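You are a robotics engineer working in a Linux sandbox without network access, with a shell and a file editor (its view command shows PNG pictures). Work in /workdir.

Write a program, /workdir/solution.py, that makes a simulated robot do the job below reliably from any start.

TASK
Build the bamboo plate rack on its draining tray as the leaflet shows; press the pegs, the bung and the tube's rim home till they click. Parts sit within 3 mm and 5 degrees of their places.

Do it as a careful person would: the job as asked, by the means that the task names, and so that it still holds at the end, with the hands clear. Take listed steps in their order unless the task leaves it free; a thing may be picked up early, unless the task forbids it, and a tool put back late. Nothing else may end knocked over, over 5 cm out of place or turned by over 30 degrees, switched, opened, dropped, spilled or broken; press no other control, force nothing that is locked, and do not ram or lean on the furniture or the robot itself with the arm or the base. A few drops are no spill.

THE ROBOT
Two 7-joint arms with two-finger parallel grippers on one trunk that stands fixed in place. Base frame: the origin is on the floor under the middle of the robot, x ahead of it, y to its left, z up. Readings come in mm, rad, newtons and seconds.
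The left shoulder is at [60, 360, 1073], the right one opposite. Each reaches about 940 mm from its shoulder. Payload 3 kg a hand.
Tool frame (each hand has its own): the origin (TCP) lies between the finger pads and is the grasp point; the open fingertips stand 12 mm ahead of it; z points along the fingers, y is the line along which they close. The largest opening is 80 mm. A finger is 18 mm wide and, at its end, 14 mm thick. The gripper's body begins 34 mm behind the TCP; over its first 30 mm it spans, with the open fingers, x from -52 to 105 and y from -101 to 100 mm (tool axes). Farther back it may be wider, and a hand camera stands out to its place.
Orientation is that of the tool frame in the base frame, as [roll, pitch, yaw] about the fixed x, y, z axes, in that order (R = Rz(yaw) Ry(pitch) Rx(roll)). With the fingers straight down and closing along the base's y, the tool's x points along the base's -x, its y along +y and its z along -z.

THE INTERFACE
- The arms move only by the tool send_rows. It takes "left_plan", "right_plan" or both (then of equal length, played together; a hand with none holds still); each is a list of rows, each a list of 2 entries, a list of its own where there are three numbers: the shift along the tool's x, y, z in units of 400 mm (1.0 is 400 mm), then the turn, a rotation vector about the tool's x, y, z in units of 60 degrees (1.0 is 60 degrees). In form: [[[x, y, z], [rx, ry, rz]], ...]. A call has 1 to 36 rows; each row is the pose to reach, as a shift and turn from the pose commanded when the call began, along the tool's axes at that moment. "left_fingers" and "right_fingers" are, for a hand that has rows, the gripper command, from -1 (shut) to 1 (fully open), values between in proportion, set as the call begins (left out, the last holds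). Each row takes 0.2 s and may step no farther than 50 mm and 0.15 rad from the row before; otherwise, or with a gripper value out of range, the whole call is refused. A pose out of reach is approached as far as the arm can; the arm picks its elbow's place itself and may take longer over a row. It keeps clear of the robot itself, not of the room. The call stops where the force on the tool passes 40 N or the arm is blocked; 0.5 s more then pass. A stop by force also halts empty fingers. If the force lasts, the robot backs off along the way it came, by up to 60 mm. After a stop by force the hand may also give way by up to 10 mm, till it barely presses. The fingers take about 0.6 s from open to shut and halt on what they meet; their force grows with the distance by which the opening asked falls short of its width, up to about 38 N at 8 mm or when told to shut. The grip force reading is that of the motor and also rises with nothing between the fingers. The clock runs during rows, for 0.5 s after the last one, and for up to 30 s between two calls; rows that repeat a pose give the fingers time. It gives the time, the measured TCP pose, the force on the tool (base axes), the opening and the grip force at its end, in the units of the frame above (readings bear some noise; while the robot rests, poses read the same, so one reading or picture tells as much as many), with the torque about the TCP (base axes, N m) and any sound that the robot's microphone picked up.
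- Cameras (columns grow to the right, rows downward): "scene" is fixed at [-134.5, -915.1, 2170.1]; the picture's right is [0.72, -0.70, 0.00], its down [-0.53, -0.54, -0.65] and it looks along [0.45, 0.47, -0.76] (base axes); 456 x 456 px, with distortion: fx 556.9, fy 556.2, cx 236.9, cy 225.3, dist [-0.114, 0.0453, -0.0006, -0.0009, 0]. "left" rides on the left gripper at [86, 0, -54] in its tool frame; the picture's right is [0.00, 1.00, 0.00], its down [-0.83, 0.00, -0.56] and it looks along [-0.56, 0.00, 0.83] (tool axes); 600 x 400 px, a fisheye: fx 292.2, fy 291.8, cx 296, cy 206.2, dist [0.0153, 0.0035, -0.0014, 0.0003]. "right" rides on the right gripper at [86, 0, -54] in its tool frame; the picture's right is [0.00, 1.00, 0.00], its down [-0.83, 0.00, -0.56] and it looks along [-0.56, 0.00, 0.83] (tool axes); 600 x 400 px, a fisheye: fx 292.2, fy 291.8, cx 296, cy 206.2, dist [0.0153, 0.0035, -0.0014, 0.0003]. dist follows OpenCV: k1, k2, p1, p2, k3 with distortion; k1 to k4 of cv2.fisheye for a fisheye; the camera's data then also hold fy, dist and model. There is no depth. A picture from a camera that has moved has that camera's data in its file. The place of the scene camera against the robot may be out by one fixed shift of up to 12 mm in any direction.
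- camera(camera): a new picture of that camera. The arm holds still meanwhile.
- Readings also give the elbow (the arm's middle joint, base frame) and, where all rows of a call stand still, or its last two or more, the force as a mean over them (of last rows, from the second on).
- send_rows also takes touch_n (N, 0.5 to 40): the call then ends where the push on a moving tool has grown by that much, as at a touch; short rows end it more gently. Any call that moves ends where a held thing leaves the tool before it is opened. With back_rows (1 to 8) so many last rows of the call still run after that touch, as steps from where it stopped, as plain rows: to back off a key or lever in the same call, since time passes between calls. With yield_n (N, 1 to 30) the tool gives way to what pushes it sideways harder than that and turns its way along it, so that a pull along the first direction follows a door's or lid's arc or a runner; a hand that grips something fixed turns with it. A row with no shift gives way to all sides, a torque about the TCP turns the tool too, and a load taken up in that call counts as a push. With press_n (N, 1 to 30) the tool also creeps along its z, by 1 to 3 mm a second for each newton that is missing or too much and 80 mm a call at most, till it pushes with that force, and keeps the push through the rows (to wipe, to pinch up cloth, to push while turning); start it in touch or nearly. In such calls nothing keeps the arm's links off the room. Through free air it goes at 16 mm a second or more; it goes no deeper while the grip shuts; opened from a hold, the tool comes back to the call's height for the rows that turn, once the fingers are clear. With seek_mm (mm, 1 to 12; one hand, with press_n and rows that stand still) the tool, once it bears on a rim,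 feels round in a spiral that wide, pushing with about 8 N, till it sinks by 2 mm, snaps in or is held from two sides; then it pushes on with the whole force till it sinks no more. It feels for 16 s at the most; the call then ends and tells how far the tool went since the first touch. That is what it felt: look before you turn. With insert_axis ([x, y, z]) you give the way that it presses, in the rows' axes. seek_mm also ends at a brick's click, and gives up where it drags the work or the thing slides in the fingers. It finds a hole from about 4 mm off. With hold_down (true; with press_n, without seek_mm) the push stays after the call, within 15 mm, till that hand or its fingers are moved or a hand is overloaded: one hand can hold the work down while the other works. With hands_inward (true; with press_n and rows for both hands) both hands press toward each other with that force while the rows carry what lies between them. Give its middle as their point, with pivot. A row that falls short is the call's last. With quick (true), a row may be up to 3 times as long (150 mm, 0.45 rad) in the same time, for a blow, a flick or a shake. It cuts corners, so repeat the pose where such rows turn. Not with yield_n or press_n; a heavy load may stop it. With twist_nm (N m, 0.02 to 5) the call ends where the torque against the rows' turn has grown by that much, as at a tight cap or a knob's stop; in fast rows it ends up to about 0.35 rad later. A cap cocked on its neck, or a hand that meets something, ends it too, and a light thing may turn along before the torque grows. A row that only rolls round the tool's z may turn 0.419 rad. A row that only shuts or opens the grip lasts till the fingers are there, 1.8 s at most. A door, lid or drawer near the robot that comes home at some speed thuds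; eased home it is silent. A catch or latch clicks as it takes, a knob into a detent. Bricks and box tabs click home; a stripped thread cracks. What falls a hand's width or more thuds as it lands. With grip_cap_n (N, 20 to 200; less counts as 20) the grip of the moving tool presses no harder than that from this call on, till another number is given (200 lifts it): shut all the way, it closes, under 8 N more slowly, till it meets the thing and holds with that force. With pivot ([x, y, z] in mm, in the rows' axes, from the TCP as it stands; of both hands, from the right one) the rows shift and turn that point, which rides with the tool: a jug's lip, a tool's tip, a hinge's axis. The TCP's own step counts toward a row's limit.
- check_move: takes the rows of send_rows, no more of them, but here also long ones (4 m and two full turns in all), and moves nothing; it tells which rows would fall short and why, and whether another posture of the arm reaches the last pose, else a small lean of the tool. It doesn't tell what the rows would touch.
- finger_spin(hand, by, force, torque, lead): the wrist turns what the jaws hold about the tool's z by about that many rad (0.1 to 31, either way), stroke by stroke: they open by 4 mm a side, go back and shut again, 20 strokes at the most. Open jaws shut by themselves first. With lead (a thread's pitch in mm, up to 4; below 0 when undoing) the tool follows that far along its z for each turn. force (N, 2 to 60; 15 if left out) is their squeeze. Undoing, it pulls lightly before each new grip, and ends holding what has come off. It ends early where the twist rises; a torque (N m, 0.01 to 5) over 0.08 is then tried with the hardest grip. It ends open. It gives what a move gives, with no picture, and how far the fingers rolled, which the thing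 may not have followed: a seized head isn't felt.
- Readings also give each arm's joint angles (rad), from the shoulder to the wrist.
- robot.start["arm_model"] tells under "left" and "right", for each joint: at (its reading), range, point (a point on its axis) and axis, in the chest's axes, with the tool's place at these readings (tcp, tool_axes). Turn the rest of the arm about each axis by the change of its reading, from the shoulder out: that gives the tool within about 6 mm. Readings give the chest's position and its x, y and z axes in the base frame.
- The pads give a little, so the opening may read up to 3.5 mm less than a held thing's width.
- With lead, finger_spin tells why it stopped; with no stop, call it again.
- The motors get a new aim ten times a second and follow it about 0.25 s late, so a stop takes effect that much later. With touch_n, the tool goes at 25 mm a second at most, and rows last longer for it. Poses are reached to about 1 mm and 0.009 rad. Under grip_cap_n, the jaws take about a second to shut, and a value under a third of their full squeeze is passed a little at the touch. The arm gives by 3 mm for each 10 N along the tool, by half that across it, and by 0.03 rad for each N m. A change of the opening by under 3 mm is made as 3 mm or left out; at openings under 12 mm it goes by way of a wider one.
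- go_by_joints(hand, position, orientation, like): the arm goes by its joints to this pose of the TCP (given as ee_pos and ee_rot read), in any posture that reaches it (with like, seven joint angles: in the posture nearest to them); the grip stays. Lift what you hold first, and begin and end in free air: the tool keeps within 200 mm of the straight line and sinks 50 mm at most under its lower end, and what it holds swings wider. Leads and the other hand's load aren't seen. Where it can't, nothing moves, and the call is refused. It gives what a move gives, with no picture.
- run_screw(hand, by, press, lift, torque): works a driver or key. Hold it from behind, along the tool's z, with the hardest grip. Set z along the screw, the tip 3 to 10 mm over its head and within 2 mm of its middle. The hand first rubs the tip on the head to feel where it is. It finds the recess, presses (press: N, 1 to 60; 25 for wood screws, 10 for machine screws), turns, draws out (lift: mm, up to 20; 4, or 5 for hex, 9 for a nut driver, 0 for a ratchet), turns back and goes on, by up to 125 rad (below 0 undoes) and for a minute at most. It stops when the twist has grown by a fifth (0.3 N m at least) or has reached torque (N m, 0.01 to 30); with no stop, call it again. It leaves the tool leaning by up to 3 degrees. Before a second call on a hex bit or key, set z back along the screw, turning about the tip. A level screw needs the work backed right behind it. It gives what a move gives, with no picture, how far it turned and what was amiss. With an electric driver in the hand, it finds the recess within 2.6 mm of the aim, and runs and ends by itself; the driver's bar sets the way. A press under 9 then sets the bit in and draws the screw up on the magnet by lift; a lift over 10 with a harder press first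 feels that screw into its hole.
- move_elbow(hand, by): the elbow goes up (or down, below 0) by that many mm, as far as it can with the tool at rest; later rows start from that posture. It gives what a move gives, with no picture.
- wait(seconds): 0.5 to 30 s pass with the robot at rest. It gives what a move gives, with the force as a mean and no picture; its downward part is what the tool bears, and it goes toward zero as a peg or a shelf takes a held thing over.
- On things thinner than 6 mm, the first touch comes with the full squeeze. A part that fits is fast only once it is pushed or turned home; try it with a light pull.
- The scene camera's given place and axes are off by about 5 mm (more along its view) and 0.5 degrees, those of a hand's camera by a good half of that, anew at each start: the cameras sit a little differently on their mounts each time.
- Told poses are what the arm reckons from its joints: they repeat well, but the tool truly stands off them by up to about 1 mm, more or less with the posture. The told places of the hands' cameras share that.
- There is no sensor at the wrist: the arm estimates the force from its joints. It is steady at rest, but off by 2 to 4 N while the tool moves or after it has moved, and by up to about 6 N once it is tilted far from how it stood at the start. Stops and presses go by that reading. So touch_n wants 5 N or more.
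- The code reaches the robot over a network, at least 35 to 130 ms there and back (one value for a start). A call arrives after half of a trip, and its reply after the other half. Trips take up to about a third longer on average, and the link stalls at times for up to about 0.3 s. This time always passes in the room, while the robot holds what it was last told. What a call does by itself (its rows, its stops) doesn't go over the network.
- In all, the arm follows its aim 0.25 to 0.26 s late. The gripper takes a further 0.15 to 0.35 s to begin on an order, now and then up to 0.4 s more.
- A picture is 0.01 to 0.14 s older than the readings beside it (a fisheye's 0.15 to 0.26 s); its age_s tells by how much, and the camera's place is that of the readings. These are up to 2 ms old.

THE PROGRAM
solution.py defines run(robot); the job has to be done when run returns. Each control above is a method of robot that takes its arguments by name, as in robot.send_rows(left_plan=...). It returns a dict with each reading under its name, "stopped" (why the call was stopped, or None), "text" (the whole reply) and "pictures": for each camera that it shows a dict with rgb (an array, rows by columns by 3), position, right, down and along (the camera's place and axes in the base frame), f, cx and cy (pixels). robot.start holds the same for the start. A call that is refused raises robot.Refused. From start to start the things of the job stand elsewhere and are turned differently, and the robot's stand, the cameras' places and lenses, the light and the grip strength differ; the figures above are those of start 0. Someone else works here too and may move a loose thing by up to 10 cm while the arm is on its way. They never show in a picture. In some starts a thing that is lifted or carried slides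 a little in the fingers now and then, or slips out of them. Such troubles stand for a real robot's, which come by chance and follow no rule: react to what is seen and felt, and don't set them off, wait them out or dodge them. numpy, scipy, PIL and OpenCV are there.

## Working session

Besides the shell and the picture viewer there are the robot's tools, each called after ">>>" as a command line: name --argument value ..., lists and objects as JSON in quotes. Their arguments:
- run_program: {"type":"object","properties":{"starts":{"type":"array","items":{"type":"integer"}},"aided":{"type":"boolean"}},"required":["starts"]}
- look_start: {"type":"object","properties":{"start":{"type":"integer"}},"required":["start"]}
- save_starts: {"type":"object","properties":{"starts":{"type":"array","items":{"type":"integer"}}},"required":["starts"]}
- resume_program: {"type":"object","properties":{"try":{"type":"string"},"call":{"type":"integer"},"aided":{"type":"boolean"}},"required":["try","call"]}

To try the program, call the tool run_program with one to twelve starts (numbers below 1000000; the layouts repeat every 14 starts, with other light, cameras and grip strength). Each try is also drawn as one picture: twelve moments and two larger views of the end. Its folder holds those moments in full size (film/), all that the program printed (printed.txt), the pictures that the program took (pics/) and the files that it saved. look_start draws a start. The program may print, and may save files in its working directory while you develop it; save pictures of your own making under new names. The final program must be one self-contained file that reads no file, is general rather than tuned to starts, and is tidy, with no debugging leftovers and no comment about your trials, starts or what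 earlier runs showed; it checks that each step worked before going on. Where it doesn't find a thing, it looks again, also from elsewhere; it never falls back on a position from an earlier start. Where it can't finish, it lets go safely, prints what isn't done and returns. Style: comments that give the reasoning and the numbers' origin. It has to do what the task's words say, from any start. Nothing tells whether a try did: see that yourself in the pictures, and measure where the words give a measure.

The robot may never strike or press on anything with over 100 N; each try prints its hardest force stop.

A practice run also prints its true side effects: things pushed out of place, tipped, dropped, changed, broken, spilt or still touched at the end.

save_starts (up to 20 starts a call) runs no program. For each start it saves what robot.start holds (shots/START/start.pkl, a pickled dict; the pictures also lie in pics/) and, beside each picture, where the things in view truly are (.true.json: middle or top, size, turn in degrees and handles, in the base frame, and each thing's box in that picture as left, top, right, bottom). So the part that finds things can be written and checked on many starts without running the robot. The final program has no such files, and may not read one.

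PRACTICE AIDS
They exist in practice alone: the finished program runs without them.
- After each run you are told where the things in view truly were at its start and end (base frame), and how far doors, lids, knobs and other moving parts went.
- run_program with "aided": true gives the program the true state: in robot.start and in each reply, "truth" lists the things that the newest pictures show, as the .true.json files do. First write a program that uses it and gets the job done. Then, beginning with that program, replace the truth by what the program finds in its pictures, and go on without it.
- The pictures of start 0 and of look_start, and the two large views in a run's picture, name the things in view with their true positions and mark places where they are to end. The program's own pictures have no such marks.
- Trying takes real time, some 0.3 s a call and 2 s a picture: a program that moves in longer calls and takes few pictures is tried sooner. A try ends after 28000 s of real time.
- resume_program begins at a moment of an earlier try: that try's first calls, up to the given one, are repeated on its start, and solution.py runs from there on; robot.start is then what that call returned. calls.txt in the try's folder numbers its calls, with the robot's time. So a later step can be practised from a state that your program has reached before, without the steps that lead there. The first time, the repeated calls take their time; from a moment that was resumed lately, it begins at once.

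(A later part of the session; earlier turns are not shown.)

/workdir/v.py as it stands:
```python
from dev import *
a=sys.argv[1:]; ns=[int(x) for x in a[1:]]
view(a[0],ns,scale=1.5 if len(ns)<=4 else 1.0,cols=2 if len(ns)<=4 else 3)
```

>>> run_program --starts '[139,140,141,142,143,144,145,146,147,148,149,150]'

```text
start 139: the program ran to its end; ended at 919 s after 419 calls; force stops 0; side effects: none; picture: runs/059_start139/film.png
truly, at the start (base frame, mm): draining tray middle [747.0, -4.0, 751.0], turned -88.0 degrees; rack foot middle [750.0, 208.0, 752.0], turned 10.0 degrees; rack rail middle [821.0, 347.0, 751.0], turned -5.0 degrees; rack foot middle [875.0, 280.0, 752.0], turned 7.0 degrees; rack rail middle [674.0, 502.0, 751.0], turned 146.0 degrees; drain sieve middle [586.0, -444.0, 744.0], turned -50.0 degrees; chopstick tube middle [769.0, -429.0, 792.0], turned -165.0 degrees; rack peg middle [685.0, -287.0, 784.0], turned -76.0 degrees; rack peg middle [728.0, -276.0, 784.0], turned -76.0 degrees; rack peg middle [771.0, -266.0, 784.0], turned -76.0 degrees; rack peg middle [813.0, -255.0, 784.0], turned -76.0 degrees; rack peg middle [856.0, -245.0, 784.0], turned -76.0 degrees; rack peg middle [696.0, -330.0, 784.0], turned -76.0 degrees; rack peg middle [738.0, -319.0, 784.0], turned -76.0 degrees; rack peg middle [781.0, -309.0, 784.0], turned -76.0 degrees; rack peg middle [824.0, -298.0, 784.0], turned -76.0 degrees
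truly, at the end (base frame, mm): draining tray middle [748.0, -4.0, 751.0], turned -88.0 degrees; rack foot middle [743.0, 130.0, 756.0], turned 2.0 degrees; rack rail middle [708.0, 33.0, 765.0], turned -88.0 degrees; rack foot middle [750.0, -62.0, 756.0], turned 2.0 degrees; rack rail middle [784.0, 36.0, 765.0], turned 92.0 degrees; drain sieve middle [788.0, -124.0, 748.0], turned -50.0 degrees; chopstick tube middle [786.0, -123.0, 805.0], turned -173.0 degrees; rack peg middle [787.0, -36.0, 804.0], turned 2.0 degrees; rack peg middle [785.0, 0.0, 804.0], turned -28.0 degrees; rack peg middle [784.0, 36.0, 804.0], turned -43.0 degrees; rack peg middle [783.0, 72.0, 804.0], turned -43.0 degrees; rack peg middle [781.0, 108.0, 804.0], turned -43.0 degrees; rack peg middle [705.0, 105.0, 804.0], turned -73.0 degrees; rack peg middle [707.0, 70.0, 804.0], turned -73.0 degrees; rack peg middle [708.0, 33.0, 804.0], turned -57.0 degrees; rack peg middle [709.0, -3.0, 804.0], turned -57.0 degrees
The rack is built.

start 140: the program ran to its end; ended at 922 s after 413 calls; force stops 0; side effects: none; picture: runs/059_start140/film.png
truly, at the start (base frame, mm): draining tray middle [781.0, -101.0, 751.0], turned -109.0 degrees; rack foot middle [652.0, 159.0, 752.0], turned -179.0 degrees; rack rail middle [743.0, 415.0, 751.0], turned 12.0 degrees; rack foot middle [771.0, 211.0, 752.0], turned 169.0 degrees; rack rail middle [684.0, 320.0, 751.0], turned -165.0 degrees; drain sieve middle [923.0, -425.0, 744.0], turned 175.0 degrees; chopstick tube middle [851.0, -526.0, 792.0], turned 49.0 degrees; rack peg middle [651.0, -349.0, 784.0], turned -82.0 degrees; rack peg middle [694.0, -343.0, 784.0], turned -82.0 degrees; rack peg middle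 [738.0, -336.0, 784.0], turned -82.0 degrees; rack peg middle [781.0, -330.0, 784.0], turned -82.0 degrees; rack peg middle [825.0, -323.0, 784.0], turned -82.0 degrees; rack peg middle [657.0, -393.0, 784.0], turned -82.0 degrees; rack peg middle [701.0, -386.0, 784.0], turned -82.0 degrees; rack peg middle [744.0, -380.0, 784.0], turned -82.0 degrees; rack peg middle [788.0, -373.0, 784.0], turned -82.0 degrees
truly, at the end (base frame, mm): draining tray middle [784.0, -99.0, 751.0], turned -109.0 degrees; rack foot middle [826.0, 28.0, 756.0], turned 162.0 degrees; rack rail middle [759.0, -52.0, 765.0], turned -109.0 degrees; rack foot middle [765.0, -154.0, 756.0], turned 162.0 degrees; rack rail middle [832.0, -75.0, 765.0], turned -108.0 degrees; drain sieve middle [777.0, -225.0, 748.0], turned -38.0 degrees; chopstick tube middle [777.0, -225.0, 805.0], turned 45.0 degrees; rack peg middle [855.0, -6.0, 804.0], turned -4.0 degrees; rack peg middle [843.0, -41.0, 804.0], turned -49.0 degrees; rack peg middle [832.0, -75.0, 804.0], turned -63.0 degrees; rack peg middle [821.0, -109.0, 804.0], turned -64.0 degrees; rack peg middle [737.0, -120.0, 804.0], turned -79.0 degrees; rack peg middle [782.0, 17.0, 804.0], turned -79.0 degrees; rack peg middle [771.0, -17.0, 804.0], turned -78.0 degrees; rack peg middle [759.0, -51.0, 804.0], turned -79.0 degrees; rack peg middle [748.0, -86.0, 804.0], turned -79.0 degrees
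The rack is built.

start 141: the program ran to its end; ended at 909 s after 411 calls; force stops 0; side effects: none; picture: runs/059_start141/film.png
truly, at the start (base frame, mm): draining tray middle [749.0, -100.0, 751.0], turned -88.0 degrees; rack foot middle [597.0, 28.0, 752.0], turned -105.0 degrees; rack rail middle [793.0, 184.0, 751.0], turned -8.0 degrees; rack foot middle [735.0, 126.0, 752.0], turned 2.0 degrees; rack rail middle [888.0, 377.0, 751.0], turned -147.0 degrees; drain sieve middle [562.0, -290.0, 744.0], turned -8.0 degrees; chopstick tube middle [705.0, -525.0, 792.0], turned -17.0 degrees; rack peg middle [684.0, -311.0, 784.0], turned -95.0 degrees; rack peg middle [728.0, -315.0, 784.0], turned -95.0 degrees; rack peg middle [772.0, -318.0, 784.0], turned -95.0 degrees; rack peg middle [816.0, -322.0, 784.0], turned -95.0 degrees; rack peg middle [860.0, -326.0, 784.0], turned -95.0 degrees; rack peg middle [681.0, -355.0, 784.0], turned -95.0 degrees; rack peg middle [725.0, -359.0, 784.0], turned -95.0 degrees; rack peg middle [769.0, -362.0, 784.0], turned -95.0 degrees; rack peg middle [812.0, -366.0, 784.0], turned -95.0 degrees
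truly, at the end (base frame, mm): draining tray middle [749.0, -100.0, 751.0], turned -88.0 degrees; rack foot middle [751.0, -159.0, 756.0], turned -178.0 degrees; rack rail middle [785.0, -61.0, 765.0], turned -88.0 degrees; rack foot middle [743.0, 33.0, 756.0], turned 2.0 degrees; rack rail middle [709.0, -65.0, 765.0], turned 92.0 degrees; chopstick tube middle [788.0, -220.0, 805.0], turned -12.0 degrees; rack peg middle [782.0, 11.0, 804.0], turned -72.0 degrees; rack peg middle [784.0, -25.0, 804.0], turned -103.0 degrees; rack peg middle [709.0, -64.0, 804.0], turned -88.0 degrees; rack peg middle [707.0, -29.0, 804.0], turned -102.0 degrees; rack peg middle [788.0, -133.0, 804.0], turned 63.0 degrees; rack peg middle [712.0, -137.0, 804.0], turned -88.0 degrees; rack peg middle [711.0, -100.0, 804.0], turned -87.0 degrees; rack peg middle [785.0, -61.0, 804.0], turned -102.0 degrees; rack peg middle [787.0, -97.0, 804.0], turned -103.0 degrees; rack peg middle [706.0, 8.0, 804.0], turned -87.0 degrees
The rack is built.

start 142: the program ran to its end; ended at 906 s after 411 calls; force stops 0; side effects: none; picture: runs/059_start142/film.png
truly, at the start (base frame, mm): draining tray middle [762.0, -68.0, 751.0], turned -91.0 degrees; rack foot middle [601.0, 42.0, 752.0], turned -105.0 degrees; rack rail middle [754.0, 314.0, 751.0], turned 0.0 degrees; rack foot middle [833.0, 207.0, 752.0], turned 55.0 degrees; rack rail middle [731.0, 464.0, 751.0], turned -19.0 degrees; drain sieve middle [580.0, -150.0, 744.0], turned 30.0 degrees; chopstick tube middle [629.0, -369.0, 792.0], turned -37.0 degrees; rack peg middle [740.0, -285.0, 784.0], turned -91.0 degrees; rack peg middle [784.0, -285.0, 784.0], turned -91.0 degrees; rack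 peg middle [828.0, -286.0, 784.0], turned -91.0 degrees; rack peg middle [872.0, -287.0, 784.0], turned -91.0 degrees; rack peg middle [916.0, -287.0, 784.0], turned -91.0 degrees; rack peg middle [739.0, -328.0, 784.0], turned -91.0 degrees; rack peg middle [783.0, -329.0, 784.0], turned -91.0 degrees; rack peg middle [827.0, -330.0, 784.0], turned -91.0 degrees; rack peg middle [871.0, -331.0, 784.0], turned -91.0 degrees
truly, at the end (base frame, mm): draining tray middle [763.0, -69.0, 751.0], turned -91.0 degrees; rack foot middle [765.0, 64.0, 756.0], turned 179.0 degrees; rack rail middle [725.0, -31.0, 765.0], turned -91.0 degrees; rack foot middle [761.0, -128.0, 756.0], turned -1.0 degrees; rack rail middle [801.0, -32.0, 765.0], turned -91.0 degrees; drain sieve middle [795.0, -192.0, 748.0], turned 28.0 degrees; chopstick tube middle [795.0, -191.0, 805.0], turned -31.0 degrees; rack peg middle [802.0, 40.0, 804.0], turned -16.0 degrees; rack peg middle [802.0, 4.0, 804.0], turned -31.0 degrees; rack peg middle [801.0, -32.0, 804.0], turned -46.0 degrees; rack peg middle [801.0, -68.0, 804.0], turned -121.0 degrees; rack peg middle [800.0, -104.0, 804.0], turned 44.0 degrees; rack peg middle [726.0, 42.0, 804.0], turned -91.0 degrees; rack peg middle [726.0, 6.0, 804.0], turned -76.0 degrees; rack peg middle [725.0, -30.0, 804.0], turned -76.0 degrees; rack peg middle [724.0, -66.0, 804.0], turned 44.0 degrees
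The rack is built.

start 143: the program ran to its end; ended at 996 s after 432 calls; force stops 0; side effects: none; picture: runs/059_start143/film.png
truly, at the start (base frame, mm): draining tray middle [761.0, -61.0, 751.0], turned -87.0 degrees; rack foot middle [853.0, 146.0, 752.0], turned -173.0 degrees; rack rail middle [821.0, 428.0, 751.0], turned 162.0 degrees; rack foot middle [707.0, 293.0, 752.0], turned 1.0 degrees; rack rail middle [921.0, 244.0, 751.0], turned 11.0 degrees; drain sieve middle [638.0, -488.0, 744.0], turned 161.0 degrees; chopstick tube middle [882.0, -451.0, 792.0], turned -58.0 degrees; rack peg middle [649.0, -273.0, 784.0], turned -106.0 degrees; rack peg middle [691.0, -286.0, 784.0], turned -106.0 degrees; rack peg middle [734.0, -298.0, 784.0], turned -106.0 degrees; rack peg middle [776.0, -311.0, 784.0], turned -106.0 degrees; rack peg middle [818.0, -323.0, 784.0], turned -106.0 degrees; rack peg middle [637.0, -316.0, 784.0], turned -106.0 degrees; rack peg middle [679.0, -328.0, 784.0], turned -106.0 degrees; rack peg middle [721.0, -341.0, 784.0], turned -106.0 degrees; rack peg middle [763.0, -353.0, 784.0], turned -106.0 degrees
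truly, at the end (base frame, mm): draining tray middle [763.0, -61.0, 751.0], turned -87.0 degrees; rack foot middle [765.0, -119.0, 756.0], turned -177.0 degrees; rack rail middle [798.0, -22.0, 765.0], turned 93.0 degrees; rack foot middle [756.0, 72.0, 756.0], turned 3.0 degrees; rack rail middle [722.0, -26.0, 765.0], turned -87.0 degrees; drain sieve middle [804.0, -181.0, 748.0], turned 163.0 degrees; chopstick tube middle [802.0, -181.0, 805.0], turned -56.0 degrees; rack peg middle [802.0, -94.0, 804.0], turned -27.0 degrees; rack peg middle [800.0, -58.0, 804.0], turned -103.0 degrees; rack peg middle [722.0, -26.0, 804.0], turned -103.0 degrees; rack peg middle [724.0, -61.0, 804.0], turned -102.0 degrees; rack peg middle [726.0, -97.0, 804.0], turned -102.0 degrees; rack peg middle [719.0, 46.0, 804.0], turned -102.0 degrees; rack peg middle [720.0, 10.0, 804.0], turned -102.0 degrees; rack peg middle [798.0, -22.0, 804.0], turned 168.0 degrees; rack peg middle [796.0, 14.0, 804.0], turned 153.0 degrees
The rack is built.

start 144: the program ran to its end; ended at 1145 s after 498 calls; force stops 0; side effects: none; picture: runs/059_start144/film.png
truly, at the start (base frame, mm): draining tray middle [763.0, -51.0, 751.0], turned -179.0 degrees; rack foot middle [832.0, 93.0, 752.0], turned -3.0 degrees; rack rail middle [760.0, 245.0, 751.0], turned 0.0 degrees; rack foot middle [609.0, 151.0, 752.0], turned 151.0 degrees; rack rail middle [711.0, 373.0, 751.0], turned 135.0 degrees; drain sieve middle [583.0, -537.0, 744.0], turned -25.0 degrees; chopstick tube middle [892.0, -231.0, 792.0], turned -20.0 degrees; rack peg middle [717.0, -385.0, 784.0], turned -68.0 degrees; rack peg middle [758.0, -368.0, 784.0], turned -68.0 degrees;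 rack peg middle [799.0, -352.0, 784.0], turned -68.0 degrees; rack peg middle [839.0, -335.0, 784.0], turned -68.0 degrees; rack peg middle [880.0, -318.0, 784.0], turned -68.0 degrees; rack peg middle [734.0, -426.0, 784.0], turned -68.0 degrees; rack peg middle [775.0, -409.0, 784.0], turned -68.0 degrees; rack peg middle [816.0, -392.0, 784.0], turned -68.0 degrees; rack peg middle [856.0, -376.0, 784.0], turned -68.0 degrees
truly, at the end (base frame, mm): draining tray middle [720.0, -61.0, 751.0], turned -179.0 degrees; rack foot middle [662.0, -63.0, 756.0], turned 91.0 degrees; rack rail middle [757.0, -23.0, 765.0], turned 1.0 degrees; rack foot middle [854.0, -59.0, 756.0], turned 91.0 degrees; rack rail middle [759.0, -99.0, 765.0], turned 1.0 degrees; chopstick tube middle [599.0, -97.0, 805.0], turned -27.0 degrees; rack peg middle [687.0, -100.0, 804.0], turned 31.0 degrees; rack peg middle [721.0, -24.0, 804.0], turned -73.0 degrees; rack peg middle [757.0, -23.0, 804.0], turned -73.0 degrees; rack peg middle [795.0, -98.0, 804.0], turned -104.0 degrees; rack peg middle [829.0, -21.0, 804.0], turned -28.0 degrees; rack peg middle [685.0, -25.0, 804.0], turned -44.0 degrees; rack peg middle [723.0, -99.0, 804.0], turned -74.0 degrees; rack peg middle [759.0, -98.0, 804.0], turned -74.0 degrees; rack peg middle [793.0, -22.0, 804.0], turned -29.0 degrees; rack peg middle [831.0, -97.0, 804.0], turned -74.0 degrees
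The rack is built.

start 145: the program ran to its end; ended at 924 s after 406 calls; force stops 0; side effects: none; picture: runs/059_start145/film.png
truly, at the start (base frame, mm): draining tray middle [701.0, 44.0, 751.0], turned -97.0 degrees; rack foot middle [713.0, 278.0, 752.0], turned 1.0 degrees; rack rail middle [898.0, 141.0, 751.0], turned 104.0 degrees; rack foot middle [829.0, 367.0, 752.0], turned 19.0 degrees; rack rail middle [671.0, 472.0, 751.0], turned 68.0 degrees; drain sieve middle [564.0, -224.0, 744.0], turned 99.0 degrees; chopstick tube middle [744.0, -371.0, 792.0], turned 99.0 degrees; rack peg middle [664.0, -192.0, 784.0], turned -96.0 degrees; rack peg middle [707.0, -196.0, 784.0], turned -96.0 degrees; rack peg middle [751.0, -201.0, 784.0], turned -96.0 degrees; rack peg middle [795.0, -205.0, 784.0], turned -96.0 degrees; rack peg middle [839.0, -210.0, 784.0], turned -96.0 degrees; rack peg middle [659.0, -236.0, 784.0], turned -96.0 degrees; rack peg middle [703.0, -240.0, 784.0], turned -96.0 degrees; rack peg middle [747.0, -245.0, 784.0], turned -96.0 degrees; rack peg middle [791.0, -249.0, 784.0], turned -96.0 degrees
truly, at the end (base frame, mm): draining tray middle [703.0, 42.0, 751.0], turned -97.0 degrees; rack foot middle [720.0, 175.0, 756.0], turned -7.0 degrees; rack rail middle [671.0, 84.0, 765.0], turned -97.0 degrees; rack foot middle [696.0, -16.0, 756.0], turned -7.0 degrees; rack rail middle [746.0, 75.0, 765.0], turned 83.0 degrees; chopstick tube middle [722.0, -84.0, 805.0], turned 96.0 degrees; rack peg middle [737.0, 3.0, 804.0], turned -67.0 degrees; rack peg middle [742.0, 39.0, 804.0], turned -97.0 degrees; rack peg middle [746.0, 75.0, 804.0], turned 53.0 degrees; rack peg middle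 [750.0, 111.0, 804.0], turned -52.0 degrees; rack peg middle [662.0, 13.0, 804.0], turned -112.0 degrees; rack peg middle [679.0, 155.0, 804.0], turned -97.0 degrees; rack peg middle [675.0, 120.0, 804.0], turned -112.0 degrees; rack peg middle [671.0, 84.0, 804.0], turned -82.0 degrees; rack peg middle [667.0, 49.0, 804.0], turned -98.0 degrees; rack peg middle [754.0, 146.0, 804.0], turned -67.0 degrees
The rack is built.

start 146: the program ran to its end; ended at 1286 s after 553 calls; force stops 0; side effects: none; picture: runs/059_start146/film.png
truly, at the start (base frame, mm): draining tray middle [717.0, 95.0, 751.0], turned 15.0 degrees; rack foot middle [692.0, 317.0, 752.0], turned -13.0 degrees; rack rail middle [704.0, 440.0, 751.0], turned -4.0 degrees; rack foot middle [891.0, 282.0, 752.0], turned 21.0 degrees; rack rail middle [790.0, 563.0, 751.0], turned 30.0 degrees; drain sieve middle [742.0, -355.0, 744.0], turned 59.0 degrees; chopstick tube middle [579.0, -156.0, 792.0], turned 121.0 degrees; rack peg middle [681.0, -88.0, 784.0], turned -92.0 degrees; rack peg middle [725.0, -89.0, 784.0], turned -92.0 degrees; rack peg middle [769.0, -90.0, 784.0], turned -92.0 degrees; rack peg middle [813.0, -92.0, 784.0], turned -92.0 degrees; rack peg middle [857.0, -93.0, 784.0], turned -92.0 degrees; rack peg middle [680.0, -132.0, 784.0], turned -92.0 degrees; rack peg middle [724.0, -133.0, 784.0], turned -92.0 degrees; rack peg middle [768.0, -134.0, 784.0], turned -92.0 degrees; rack peg middle [812.0, -136.0, 784.0], turned -92.0 degrees
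truly, at the end (base frame, mm): draining tray middle [717.0, 96.0, 751.0], turned 15.0 degrees; rack foot middle [588.0, 61.0, 756.0], turned -75.0 degrees; rack rail middle [690.0, 50.0, 765.0], turned 15.0 degrees; rack foot middle [773.0, 112.0, 756.0], turned -75.0 degrees; rack rail middle [670.0, 123.0, 765.0], turned 15.0 degrees; chopstick tube middle [826.0, 160.0, 805.0], turned 120.0 degrees; rack peg middle [601.0, 104.0, 804.0], turned -90.0 degrees; rack peg middle [655.0, 41.0, 804.0], turned -90.0 degrees; rack peg middle [691.0, 50.0, 804.0], turned -90.0 degrees; rack peg middle [705.0, 133.0, 804.0], turned -75.0 degrees; rack peg middle [760.0, 69.0, 804.0], turned -90.0 degrees; rack peg middle [621.0, 31.0, 804.0], turned -44.0 degrees; rack peg middle [636.0, 114.0, 804.0], turned -91.0 degrees; rack peg middle [670.0, 123.0, 804.0], turned -90.0 degrees; rack peg middle [725.0, 60.0, 804.0], turned -90.0 degrees; rack peg middle [740.0, 142.0, 804.0], turned -74.0 degrees
The rack is built.

start 147: the program ran to its end; ended at 1109 s after 484 calls; force stops 0; side effects: none; picture: runs/059_start147/film.png
truly, at the start (base frame, mm): draining tray middle [788.0, -101.0, 751.0], turned -80.0 degrees; rack foot middle [735.0, 116.0, 752.0], turned 1.0 degrees; rack rail middle [760.0, 245.0, 751.0], turned 0.0 degrees; rack foot middle [669.0, 165.0, 752.0], turned -177.0 degrees; rack rail middle [781.0, 371.0, 751.0], turned 30.0 degrees; drain sieve middle [631.0, -367.0, 744.0], turned 140.0 degrees; chopstick tube middle [576.0, -459.0, 792.0], turned -38.0 degrees; rack peg middle [735.0, -370.0, 784.0], turned -81.0 degrees; rack peg middle [778.0, -363.0, 784.0], turned -81.0 degrees; rack peg middle [822.0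, -356.0, 784.0], turned -81.0 degrees; rack peg middle [865.0, -349.0, 784.0], turned -81.0 degrees; rack peg middle [908.0, -342.0, 784.0], turned -81.0 degrees; rack peg middle [742.0, -413.0, 784.0], turned -81.0 degrees; rack peg middle [785.0, -406.0, 784.0], turned -81.0 degrees; rack peg middle [829.0, -399.0, 784.0], turned -81.0 degrees; rack peg middle [872.0, -392.0, 784.0], turned -81.0 degrees
truly, at the end (base frame, mm): draining tray middle [790.0, -99.0, 751.0], turned -79.0 degrees; rack foot middle [765.0, 32.0, 756.0], turned 11.0 degrees; rack rail middle [745.0, -70.0, 765.0], turned -79.0 degrees; rack foot middle [800.0, -157.0, 756.0], turned -169.0 degrees; rack rail middle [820.0, -55.0, 765.0], turned 101.0 degrees; chopstick tube middle [845.0, -212.0, 805.0], turned -42.0 degrees; rack peg middle [833.0, -126.0, 804.0], turned -49.0 degrees; rack peg middle [827.0, -90.0, 804.0], turned -79.0 degrees; rack peg middle [820.0, -55.0, 804.0], turned 10.0 degrees; rack peg middle [813.0, -20.0, 804.0], turned -50.0 degrees; rack peg middle [806.0, 16.0, 804.0], turned -64.0 degrees; rack peg middle [732.0, 1.0, 804.0], turned -79.0 degrees; rack peg middle [738.0, -34.0, 804.0], turned -94.0 degrees; rack peg middle [744.0, -69.0, 804.0], turned -94.0 degrees; rack peg middle [751.0, -105.0, 804.0], turned -83.0 degrees; rack peg middle [758.0, -141.0, 804.0], turned 56.0 degrees
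The rack is built.

start 148: the program ran to its end; ended at 1699 s after 786 calls; force stops 0; side effects: none; picture: runs/059_start148/film.png
truly, at the start (base frame, mm): draining tray middle [758.0, 36.0, 751.0], turned -91.0 degrees; rack foot middle [849.0, 274.0, 752.0], turned -6.0 degrees; rack rail middle [786.0, 376.0, 751.0], turned 1.0 degrees; rack foot middle [650.0, 332.0, 752.0], turned -4.0 degrees; rack rail middle [703.0, 469.0, 751.0], turned 17.0 degrees; drain sieve middle [699.0, -350.0, 744.0], turned -119.0 degrees; chopstick tube middle [819.0, -418.0, 792.0], turned 54.0 degrees; rack peg middle [672.0, -173.0, 784.0], turned -90.0 degrees; rack peg middle [716.0, -173.0, 784.0], turned -90.0 degrees; rack peg middle [760.0, -173.0, 784.0], turned -90.0 degrees; rack peg middle [804.0, -173.0, 784.0], turned -90.0 degrees; rack peg middle [848.0, -173.0, 784.0], turned -90.0 degrees; rack peg middle [672.0, -217.0, 784.0], turned -90.0 degrees; rack peg middle [716.0, -217.0, 784.0], turned -90.0 degrees; rack peg middle [760.0, -217.0, 784.0], turned -90.0 degrees; rack peg middle [804.0, -217.0, 784.0], turned -90.0 degrees
truly, at the end (base frame, mm): draining tray middle [764.0, 29.0, 751.0], turned -93.0 degrees; rack foot middle [762.0, -30.0, 756.0], turned -3.0 degrees; rack rail middle [858.0, 361.0, 751.0], turned 30.0 degrees; rack foot middle [787.0, 132.0, 754.0], turned 178.0 degrees; rack rail middle [703.0, 469.0, 751.0], turned 17.0 degrees; drain sieve middle [699.0, -350.0, 744.0], turned -119.0 degrees; chopstick tube middle [819.0, -418.0, 792.0], turned 54.0 degrees; rack peg middle [672.0, -173.0, 784.0], turned -90.0 degrees; rack peg middle [716.0, -173.0, 784.0], turned -90.0 degrees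; rack peg middle [760.0, -173.0, 784.0], turned -90.0 degrees; rack peg middle [804.0, -173.0, 784.0], turned -90.0 degrees; rack peg middle [848.0, -173.0, 784.0], turned -90.0 degrees; rack peg middle [672.0, -217.0, 784.0], turned -90.0 degrees; rack peg middle [716.0, -217.0, 784.0], turned -90.0 degrees; rack peg middle [760.0, -217.0, 784.0], turned -90.0 degrees; rack peg middle [804.0, -217.0, 784.0], turned -90.0 degrees
Not finished: the rail does not go in.
Still to be fitted: 1 x tube, 2 x rail, 1 x rim, 1 x sieve, 10 x peg

start 149: the program ran to its end; ended at 961 s after 435 calls; force stops 0; side effects: none; picture: runs/059_start149/film.png
truly, at the start (base frame, mm): draining tray middle [744.0, -44.0, 751.0], turned 99.0 degrees; rack foot middle [699.0, 420.0, 752.0], turned 114.0 degrees; rack rail middle [678.0, 245.0, 751.0], turned 0.0 degrees; rack foot middle [829.0, 173.0, 752.0], turned 2.0 degrees; rack rail middle [762.0, 289.0, 751.0], turned 3.0 degrees; drain sieve middle [570.0, -227.0, 744.0], turned -149.0 degrees; chopstick tube middle [929.0, -390.0, 792.0], turned -138.0 degrees; rack peg middle [631.0, -323.0, 784.0], turned -97.0 degrees; rack peg middle [675.0, -328.0, 784.0], turned -97.0 degrees; rack peg middle [718.0, -334.0, 784.0], turned -97.0 degrees; rack peg middle [762.0, -340.0, 784.0], turned -97.0 degrees; rack peg middle [806.0, -345.0, 784.0], turned -97.0 degrees; rack peg middle [625.0, -366.0, 784.0], turned -97.0 degrees; rack peg middle [669.0, -372.0, 784.0], turned -97.0 degrees; rack peg middle [713.0, -378.0, 784.0], turned -97.0 degrees; rack peg middle [756.0, -383.0, 784.0], turned -97.0 degrees
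truly, at the end (base frame, mm): draining tray middle [747.0, -43.0, 751.0], turned 99.0 degrees; rack foot middle [738.0, 15.0, 756.0], turned -171.0 degrees; rack rail middle [715.0, -86.0, 765.0], turned -81.0 degrees; rack foot middle [768.0, -175.0, 756.0], turned 9.0 degrees; rack rail middle [790.0, -74.0, 765.0], turned -81.0 degrees; drain sieve middle [695.0, 73.0, 748.0], turned -162.0 degrees; chopstick tube middle [694.0, 71.0, 805.0], turned 6.0 degrees; rack peg middle [779.0, -2.0, 804.0], turned -96.0 degrees; rack peg middle [785.0, -39.0, 804.0], turned -96.0 degrees; rack peg middle [790.0, -74.0, 804.0], turned -96.0 degrees; rack peg middle [796.0, -110.0, 804.0], turned -96.0 degrees; rack peg middle [801.0, -145.0, 804.0], turned -96.0 degrees; rack peg middle [704.0, -14.0, 805.0], turned -96.0 degrees; rack peg middle [709.0, -50.0, 804.0], turned -97.0 degrees; rack peg middle [715.0, -86.0, 804.0], turned -96.0 degrees; rack peg middle [720.0, -121.0, 804.0], turned -96.0 degrees
The rack is built.

start 150: the program ran to its end; ended at 930 s after 420 calls; force stops 0; side effects: none; picture: runs/059_start150/film.png
truly, at the start (base frame, mm): draining tray middle [788.0, 2.0, 751.0], turned -78.0 degrees; rack foot middle [774.0, 240.0, 752.0], turned 3.0 degrees; rack rail middle [690.0, 491.0, 751.0], turned -17.0 degrees; rack foot middle [615.0, 227.0, 752.0], turned -80.0 degrees; rack rail middle [820.0, 343.0, 751.0], turned 170.0 degrees; drain sieve middle [603.0, -461.0, 744.0], turned 57.0 degrees; chopstick tube middle [844.0, -416.0, 792.0], turned -60.0 degrees; rack peg middle [636.0, -227.0, 784.0], turned -92.0 degrees; rack peg middle [680.0, -228.0, 784.0], turned -92.0 degrees; rack peg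 middle [724.0, -230.0, 784.0], turned -92.0 degrees; rack peg middle [768.0, -231.0, 784.0], turned -92.0 degrees; rack peg middle [812.0, -232.0, 784.0], turned -92.0 degrees; rack peg middle [635.0, -271.0, 784.0], turned -92.0 degrees; rack peg middle [679.0, -272.0, 784.0], turned -92.0 degrees; rack peg middle [723.0, -274.0, 784.0], turned -92.0 degrees; rack peg middle [767.0, -275.0, 784.0], turned -92.0 degrees
truly, at the end (base frame, mm): draining tray middle [754.0, 1.0, 751.0], turned -78.0 degrees; rack foot middle [725.0, 132.0, 756.0], turned 12.0 degrees; rack rail middle [782.0, 46.0, 765.0], turned -78.0 degrees; rack foot middle [766.0, -56.0, 756.0], turned -168.0 degrees; rack rail middle [708.0, 30.0, 765.0], turned 102.0 degrees; chopstick tube middle [814.0, -111.0, 805.0], turned -62.0 degrees; rack peg middle [767.0, 117.0, 804.0], turned -63.0 degrees; rack peg middle [775.0, 81.0, 804.0], turned 12.0 degrees; rack peg middle [782.0, 46.0, 804.0], turned -3.0 degrees; rack peg middle [790.0, 11.0, 804.0], turned -2.0 degrees; rack peg middle [798.0, -24.0, 804.0], turned -77.0 degrees; rack peg middle [724.0, -41.0, 804.0], turned -91.0 degrees; rack peg middle [716.0, -5.0, 804.0], turned -92.0 degrees; rack peg middle [708.0, 30.0, 804.0], turned -92.0 degrees; rack peg middle [700.0, 65.0, 804.0], turned -92.0 degrees; rack peg middle [693.0, 100.0, 804.0], turned -93.0 degrees
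The rack is built.
```

```bash
cd /workdir; ./st 059 | sed -E 's/ poke-?[01]\.[0-9]+//g; s/ \([0-9. ]+\)//g' | cut -c1-420; ./lg 059_start148 170 | grep -vE "^ *(round|refit|trace|votes|view|fits|search|#)" | sed -n '1,75p'
```

```text
059_start139 buR 7.8 2.6 !24 | foL 0.5 | foL 0.6 | raL 0.7 | raL 0.4 | peR 11.9 10.9 ~0.12 | pe*6 | peR 11.9 10.9 ~4.90 !15 | pe*2 | peR 11.8 10.9 ~5.00 !15 | siR 0.4 | tuR 0.3 | riR 7.9 7.7 8.8 8.7 1.9 !24
059_start140 buR 7.4 2.6 !24 | foL 0.7 | foL 1.0 | raL>rest down-0.94 | raR 0.8 | raL 3.0 | pe*1 | peR 12.3 10.7 ~4.80 !15 | peR 11.8 10.7 ~5.20 !15 | peR 16.0 12.0 5.5 !15 | peR 12.1 10.6 ~4.90 !15 | pe*4 | peR 11.9 10.8 ~5.00 !15 | siR -0.0 | tuR 0.3 | riR 1.7 !24
059_start141 buR 8.1 8.3 3.3 !24 | foL 0.6 | foR 0.6 | raL 0.5 | raL 0.5 | pe*1 | peR 12.2 5.2 !24 | pe*3 | peR 12.0 -0.1 | peR 11.5 6.7 !24 | pe*3 | peR 12.2 6.2 !24 | siR -0.3 | tuR 0.7 | riR 7.3 2.1 !24
059_start142 buR 2.7 !24 | foL 2.9 4.6 0.6 | foL 0.6 | raL <rail is not where it was> {[757.26 414.93 751.01] [0. 0. 1.] pic114} | raL 0.4 | raL 0.4 | pe*3 | peR 11.8 5.4 !24 | peR 12.3 6.8 !24 | peR 12.2 10.7 ~5.01 !15 | pe*1 | peR 11.6 10.7 ~1.60 !15 | pe*2 | siR 1.2 | tuR 0.7 | riR 2.4 !24
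059_start143 buR 7.8 2.7 !24 | foL 0.3 | foL 6.1 4.2 0.3 | raL 0.2 | raL 0.8 | peR 11.7 0.0 | peR 11.9 11.8 11.0 ~4.91 !15 | pe*9 | siR -0.9 | tuR 0.5 | riR 7.9 2.0 !24
059_start144 pull left [-45.4  -12.16   0.  ] [-40.   -93.5   19.35] | buR 2.6 !24 | foR 3.2 1.1 poke6.52 ~0.52 | foL 0.3 | raL 0.5 poke25.72 ~25.82 poke24.12 <rail does not sit right> {[ 757.04 -101.16 764.52] [-0. 0. 1.] pic143} poke25.32 ~23.82 poke21.92 | raR 0.1 poke22.02 ~1.22 | raL 0.5 | peR <tube is not where it was> {[ 843.05 -220.1 792.5 ] [ 0. -0. 1.] pic210} | peR 11.9 -0.1 | pe*4 | peR 17.1 11.8 5.6 !15 
059_start145 buL 8.4 2.7 !24 | foL 0.6 | foL 0.6 | raL 0.4 | raL 0.6 | peL 12.2 0.0 | peL 11.9 9.7 ~1.70 !15 | peR 12.0 10.7 ~4.79 !15 | peR 12.0 8.8 ~0.60 !15 | pe*5 | peR 12.2 10.1 ~0.32 !15 | pe*1 | siR -0.4 | tuR 0.8 | riR 1.8 !24
059_start146 buR>rest down-0.67 | buL 2.6 !24 | foL 0.4 | foL <foot slip> {[762.43 242.21 756.34] [ 0.08 -0.98 0.15] pic101} | foL>rest down0.43 {[659.19 320.84 815. ] [ 1. 0. -0.] pic123} | foL>rest down0.86 {[820.31 319.68 752. ] [0. 0. 1.] pic144} | foL 1.4 poke7.34 ~1.14 | raL 0.1 | raL 0.8 | peL 12.1 10.3 ~-0.80 | pe*1 | peR 11.8 10.8 ~0.80 !15 | pe*2 | peR 12.0 10.6 ~0.70 !15 | peL 12.0 -0.3 | pe*1 | peR 16.2 1
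059_start147 buR 6.6 2.6 !24 | foL 0.2 | foR 8.5 5.4 5.0 5.3 -0.1 | raL>rest down-0.19 | raR -0.1 | raL 0.4 | peR 17.2 11.9 -0.1 | peR 11.9 6.7 !24 | pe*1 | peR 12.1 10.9 ~2.10 !15 | peR 11.8 10.4 ~2.09 !15 | peR 11.8 6.6 !24 | pe*3 | peR <peg slip> {[ 722.57 -196.7 782.75] [-0. 0. 1.] pic377} | peR <arm fell short of its way> {[ 722.44 -196.77 782.75] [-0. 0. 1.] pic390} | pe*2 | siR -0.3 | tuR -0.2 | riR 1.9 !24
059_start148 buR 10.0 9.9 9.7 10.0 10.0 9.9 9.9 10.0 9.9 9.9 10.0 10.0 9.7 10.0 9.9 9.9 9.8 10.0 10.0 10.1 10.0 9.9 9.6 9.8 15.6 <bung does not go in> down-1.39 {[ 620.5 -480.42 750. ] [0. 0. 1.] pic125} | buR 7.0 2.1 !24 | foL <foot slip> {[662.85 331.83 750. ] [ 0. -1. 0.] pic163} | foL>rest down-0.24 {[618.16 279.72 815. ] [ 1. -0. 0.] pic188} | foL>rest down-0.34 {[579.56 278.3 752. ] [-0. 0. 1.] pic210} | foL 0.
059_start149 buR 2.0 !24 | foL <foot is not where it was> {[765.97 177.91 751.6 ] [0. 0.01 1. ] pic62} | foR -0.5 | foL 6.7 0.7 | raL 0.3 | raL SLID-5.72 0.2 | peR 16.6 11.8 6.3 !15 | pe*1 | peR 11.8 6.3 !24 | pe*4 | peR 17.1 11.9 6.2 !15 | pe*2 | siR <sieve slip> | tuR <tube slip> {[ 847.79 -374.81 792.5 ] [-0. -0. 1.] pic397} | tuR 0.2 | riR 1.9 !24
059_start150 pull left [-32.   0.   0.] [-90.  -93.5  17. ] | buR 2.7 !24 | foL 0.7 | foL 0.4 | raL 0.3 | raL 0.6 | peL 11.6 8.2 !15 | peL 11.9 11.3 10.8 ~5.08 !15 | pe*3 | peR 12.0 -0.1 | pe*5 | siR -0.2 | tuR 0.5 | riR 2.3 !24
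surveyed all pic29
plan bung right 0.09 [-75.01 20. 0. ] [58.53 20. 0. ] [0. 0. 23.85] [703.06 -86.7 753. ] [0. 0. 1.] True
gripped 19.50 ([0.56 0.03 0.37] [-0.02 -0. -0.19])
held bung 1.00 ([0.1 0.5 -0.92] [0.02 -0. 0. ]) pic38
sight bung ([0.03 0.23 -0.02] [-0.02 -0. 0. ]) ([0.03 0.03 0. ] [0. 0. 0.]) (1.00 27.21) (0.98 128.94) pic38
sight bung ([0.07 0.51 -0.01] [-0.04 0. 0. ]) ([0.45 -0.43 -0. ] [-0. 0. -0.02]) (0.79 28.27) (1.00 82.62) pic41
tap bung 9.98 [0. 0.] [0.41 -0.18]
tap bung 9.88 [-0.55 0.51] [-0.72 0.9 ]
tap bung 9.68 [0.09 -1.06] [0.53 -0.77]
tap bung 9.98 [0.79 1.03] [1.24 1.88]
tap bung 9.98 [-1.48 -0.26] [-1.24 -1.01]
tap bung 9.88 [1.41 -0.9 ] [2.61 -0.73]
held bung 0.03 ([-0.6 0.24 -0.18] [0.02 0.02 -0. ]) pic56
sight bung ([-0.56 0.22 -0. ] [-0.01 -0.03 0. ]) ([0.05 -0.02 0. ] [0. 0. -0.03]) (0.03 28.22) (0.98 103.63) pic56
sight bung ([-0.01 0. -0. ] [-0. -0. -0.]) ([0.51 -0.16 0. ] [-0. 0. -0.01]) (0.03 28.19) (0.86 86.57) pic59
tap bung 9.90 [0. 0.] [0.41 0.16]
tap bung 10.00 [-0.55 0.51] [-0.98 0.79]
tap bung 9.90 [0.09 -1.06] [0.24 -1.33]
tap bung 9.90 [0.79 1.03] [0.71 1.66]
tap bung 10.00 [-1.48 -0.26] [-1.34 -0.26]
tap bung 9.99 [1.41 -0.9 ] [1.89 -0.98]
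tap bung 9.70 [-0.48 1.77] [-1.35 1.91]
tap bung 10.00 [-0.92 -1.76] [-0.41 -1.49]
held bung 0.03 ([-0.54 0.14 -0.11] [0.01 0.02 -0. ]) pic78
sight bung ([-0.39 0.15 -0. ] [-0.01 -0.02 0. ]) ([-0.01 0.01 -0. ] [-0. 0. 0.02]) (0.03 27.29) (0.92 105.23) pic78
sight bung ([-0.75 0.3 -0.01] [-0.01 -0.04 0. ]) ([0.33 -0.1 0. ] [0. 0. -0.01]) (0.00 26.18) (0.84 89.48) pic81
tap bung 9.89 [0. 0.] [0.24 0.24]
tap bung 9.89 [-0.55 0.51] [0.24 0.45]
tap bung 9.79 [0.09 -1.06] [-0.06 -1.15]
tap bung 9.98 [0.79 1.03] [1.03 1.36]
tap bung 9.99 [-1.48 -0.26] [-0.66 -0.06]
tap bung 10.09 [1.41 -0.9 ] [2.14 -1.05]
tap bung 9.99 [-0.48 1.77] [-0.63 2.04]
tap bung 9.90 [-0.92 -1.76] [-1.02 -2.44]
tap bung 9.59 [1.99 0.73] [1.96 0.6 ]
tap bung 9.79 [-2.08 0.86] [-2.12 1.32]
held bung 0.53 ([-0.39 3.23 -1.56] [0.15 0.03 0. ]) pic104
sight bung ([-0.01 0.56 -0.01] [-0.04 -0. -0. ]) ([0.05 0.01 0. ] [-0. 0. 0.]) (0.56 27.29) (0.95 130.84) pic104
sight bung ([-0.08 0.59 -0.01] [-0.03 -0.01 -0. ]) ([0.34 -0.05 0. ] [-0. 0. -0.03]) (0.28 27.46) (0.98 98.08) pic107
tap bung 15.59 [0. 0.] [0.24 0.63]
TROUBLE the bung does not go in
held bung 1.00 ([-0.2 1.15 -0.4 ] [0.31 0.08 0. ]) pic113
down bung -1.39 ([-0.45 -0.36 -1.39] [0.2 0.05 0.26])
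found bung ((bung True)) [620.5 -480.42 750. ] [0. 0. 1.] pic125
plan bung right 0.26 [-45.16 0. 0. ] [-47.11 -0. -0. ] [0. 0. 21.5] [698.67 -87.77 753. ] [-0. 0. 1.] True
gripped 20.00 ([-0.07 -0.06 0.1 ] [0.02 0.11 0.13])
held bung 0.72 ([-1.7 1.06 0.2 ] [0. 0.09 0. ]) pic134
sight bung ([-0.25 0.17 -0. ] [0. 0.02 0. ]) ([0.07 -0.08 0. ] [0. 0. -0.]) (0.73 28.63) (1.00 131.92) pic134
sight bung ([-0.46 -0.43 0.02] [-0.03 0.06 -0. ]) ([-0.05 -0.64 -0. ] [0. -0. -0.01]) (0.93 31.03) (0.95 100.00) pic137
tap bung 7.01 [0. 0.] [0.9 0.25]
tap bung 2.11 [-0.55 0.51] [-0.15 0.62]
pressed bung 15 2.11 0
pressed bung 24 0.91 1
plan foot left 0.36 [-3.98 -0. -0. ] [-1.88 0. 6. ] [0. 0. 20.] [761.56 167.51 755.5 ] [-0. -0. 1.] True
gripped 19.50 ([-0.56 -0.4 -0.2 ] [0.21 -0.17 0.09])
SLIPPED foot [683.06 274.2 752.4 ]
TROUBLE the foot slipped out of the fingers
found foot ((foot True)) [662.85 331.83 750. ] [0. -1. 0.] pic163
plan foot left 10.71 [2.33 40. 0. ] [-60. -50. 0.] [-12.5 -15. 12. ] [620. 280. 815.] [1. 0. 0.] False
gripped 23.40 ([0.04 -0.09 0.29] [-0.04 -0.06 0.3 ])
held foot 0.93 ([-1.07 1.28 1.69] [0.01 0.38 -0.16]) pic173
down foot -0.24 ([-0.24 -0. -0.06] [-0.19 -0.16 0.11])
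found foot ((foot True)) [618.16 279.72 815. ] [1. -0. 0.] pic188
plan foot left 5.13 [-151.12 -50. -0. ] [-90. 40. 0.] [62.5 0. 18. ] [580. 280. 752.] [0. 0. 1.] False
gripped 19.50 ([0.4 -0.41 0.45] [0.16 0.1 0.06])
held foot 0.99 ([-0.79 1.54 -0.59] [-0.04 0.06 -0.1 ]) pic197
down foot -0.34 ([0.53 0.43 -0.34] [0.1 0.01 -0.13])
found foot ((foot True)) [579.56 278.3 752. ] [-0. 0. 1.] pic210
plan foot left 0.39 [-90.25 0. 0. ] [-181.9 -0. -6. ] [0. 0. 20.] [762.61 168.14 755.5 ] [0. -0. 1.] True
gripped 19.50 ([0.12 0.13 -0.1 ] [-0.03 -0. 0.1 ])
held foot 0.95 ([0.42 0.48 -0.67] [0.03 -0.18 -0.51]) pic218
sight foot ([-0.04 -0.05 -0.44] [0.03 0.03 -0.05]) ([-0.07 0.01 -0. ] [0. -0. -0.01]) (0.95 73.84) (1.00 82.22) pic218
tap foot 0.36 [0. 0.] [0.03 0.21]
placed foot 0.98 ([-0.09 0.43 -0.78] [-0.14 -0.02 -0.02]) 0.90 pic224
pressed foot 8 1.34 0
```

```bash
cd /workdir; ./lg 059_start148 170 | grep -vE "^ *(round|refit|trace|votes|view|fits|search|#)" | sed -n '76,150p'; ./py v.py 059_start148 38 41 56 104
```

```text
pressed foot 8 1.30 0
plan foot left 0.24 [-6.21 -0. 0. ] [-2.07 0. 0. ] [-62. 0. 20.] [755.54 -21.39 755.5 ] [-0. 0. 1.] True
gripped 19.50 ([0.17 0.16 0.2 ] [0.09 0.11 -0.18])
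held foot 0.81 ([0.22 1.33 -14.49] [0.01 2.44 0.1 ]) pic241
sight foot ([0.59 0.14 -0.66] [-0.01 -0.06 -0.04]) ([-0.05 -0. -0. ] [0. -0. 0.]) (0.86 48.52) (0.61 269.83) pic241
tap foot 7.77 [0. 0.] [0.06 -0.1 ]
tap foot 2.42 [-0.55 0.51] [0.68 0.9 ]
tap foot 7.06 [0.09 -1.06] [0.54 -2.49]
tap foot 1.56 [0.79 1.03] [0.75 0.54]
placed foot 1.17 ([0.58 -0.03 0.55] [-0.15 0.28 -0.04]) 0.87 pic253
pressed foot 8 2.30 0
pressed foot 8 7.02 0
sought foot 1.12
pressed foot 8 1.22 0
plan rail left 0.27 [0.27 0. -0. ] [-92.04 0. -0. ] [-45. 0. 18.] [800.54 73.69 764.51] [-0. -0. 1.] True
gripped 21.80 ([-0.11 0.4 0. ] [-0.32 -0. -0.09])
TROUBLE the tray is not where it was
held rail 0.82 ([1.04 1.54 -0.54] [0.02 -0.05 -0.66]) pic276
down rail 2.14 ([0.25 0.17 2.14] [-0.21 -0.17 0.08])
found tray ((tray True)) [763.59 30.38 751.25] [0. -0. 1.] pic289
plan rail left 0.85 [0. -0. 0.] [-92.08 -0. 6. ] [0. 0. 18.] [802.94 66.97 764.51] [0. -0. 1.] True
gripped 21.80 ([-0.2 0.04 -0.1 ] [0.21 0.11 0.07])
held rail 0.63 ([-0.88 1.53 -0.16] [-0.03 -0.08 -0.39]) pic299
sight rail ([-0.12 0.04 -0.25] [-0.06 0.06 -0.03]) ([-0. -0.01 -0. ] [-0. -0. -0.01]) (0.62 167.53) (0.52 209.03) pic299
tap rail 6.96 [0. 0.] [-0.21 -1.07]
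tap rail 6.74 [-0.55 0.51] [-0.31 -0.2 ]
tap rail 6.75 [0.09 -1.06] [0.25 -1.27]
tap rail 8.65 [0.79 1.03] [0.72 0.41]
tap rail 6.94 [-1.48 -0.26] [-1.08 -0.18]
tap rail 8.41 [1.41 -0.9 ] [2.09 -1.1 ]
held rail 0.63 ([-2.38 1.8 -0.12] [-0.01 2.48 -0.44]) pic315
sight rail ([-0.16 0.07 -0.44] [-0.02 0.11 -0.02]) ([-0.11 -0.04 0. ] [-0. -0. -0.02]) (0.63 167.55) (0.53 198.56) pic315
tap rail 6.79 [0. 0.] [0.13 -0.9 ]
tap rail 6.93 [-0.55 0.51] [-0.44 0.02]
tap rail 6.72 [0.09 -1.06] [-0.44 -0.67]
tap rail 6.85 [0.79 1.03] [0.97 0.62]
tap rail 8.90 [-1.48 -0.26] [-1.27 -0.67]
tap rail 8.61 [1.41 -0.9 ] [2.49 -1.23]
tap rail 8.81 [-0.48 1.77] [-0.04 2.07]
tap rail 8.23 [-0.92 -1.76] [-0.92 -1.55]
held rail 0.67 ([-3.09 2.04 0.12] [0.02 3.99 -0.34]) pic335
sight rail ([-0.15 0.1 -0.3 ] [0.03 0.1 -0.01]) ([-0.26 -0.05 0. ] [0. -0. 0.04]) (0.68 177.07) (0.57 178.57) pic335
tap rail 8.40 [0. 0.] [0.25 -0.56]
tap rail 6.56 [-0.55 0.51] [0.13 1.13]
tap rail 8.18 [0.09 -1.06] [0.76 -1.11]
tap rail 7.88 [0.79 1.03] [1.15 1.2 ]
tap rail 8.37 [-1.48 -0.26] [-1.72 -0.47]
tap rail 10.87 [1.41 -0.9 ] [1.92 -0.77]
tap rail 8.12 [-0.48 1.77] [-0.45 1.88]
tap rail 8.49 [-0.92 -1.76] [-0.38 -1.79]
tap rail 8.60 [1.99 0.73] [3.44 0.99]
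tap rail 9.35 [-2.08 0.86] [-2.17 0.2 ]
TROUBLE the tray is not where it was
held rail 0.78 ([-1.03 1.64 0.78] [0.02 5.06 -0.32]) pic362
down rail 0.44 ([0.43 0.1 0.44] [0.03 -0.16 0.35])
found tray ((tray True)) [762.66 29.31 751.25] [-0. -0. 1.] pic375
plan rail left 1.22 [0. -0. 0.] [-92.31 0. -0. ] [-30. 0. 18.] [802.16 65.74 764.51] [-0. -0. 1.] True
gripped 21.80 ([-0.13 0.05 -0.2 ] [-0.32 0.11 -0.15])
held rail 0.72 ([-0.57 1.5 -0.19] [-0.03 0.27 -0.4 ]) pic385
sight rail ([0.07 0.07 -0.31] [0.06 -0.56 -0.15]) ([-0.03 -0.04 0. ] [0. -0. -0.05]) (0.67 135.56) (0.48 227.44) pic385
tap rail 9.32 [0. 0.] [-0.21 -0.3 ]
tap rail 9.57 [-0.55 0.51] [-0.8 0.84]
tap rail 10.36 [0.09 -1.06] [0.63 -1.54]
tap rail 9.81 [0.79 1.03] [0.53 0.75]
tap rail 9.92 [-1.48 -0.26] [-1.35 -0.9 ]
tap rail 10.24 [1.41 -0.9 ] [2.98 -1.47]
held rail 0.73 ([-0.81 1.73 -0.52] [0.02 0.25 -0.28]) pic401
sight rail ([-0.09 0.13 -0.3 ] [0.04 -0.04 -0.06]) ([0.02 -0.06 0. ] [0. -0. -0.05]) (0.74 161.11) (0.46 225.29) pic401
tap rail 10.00 [0. 0.] [0.31 -0.37]
tap rail 10.33 [-0.55 0.51] [0.06 0.26]
tap rail 10.32 [0.09 -1.06] [0.27 -1.34]
tap rail 9.91 [0.79 1.03] [0.58 1.59]
tap rail 10.26 [-1.48 -0.26] [-0.93 -0.4 ]
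tap rail 10.54 [1.41 -0.9 ] [1.71 -0.82]
tap rail 10.62 [-0.48 1.77] [0.32 1.07]
```

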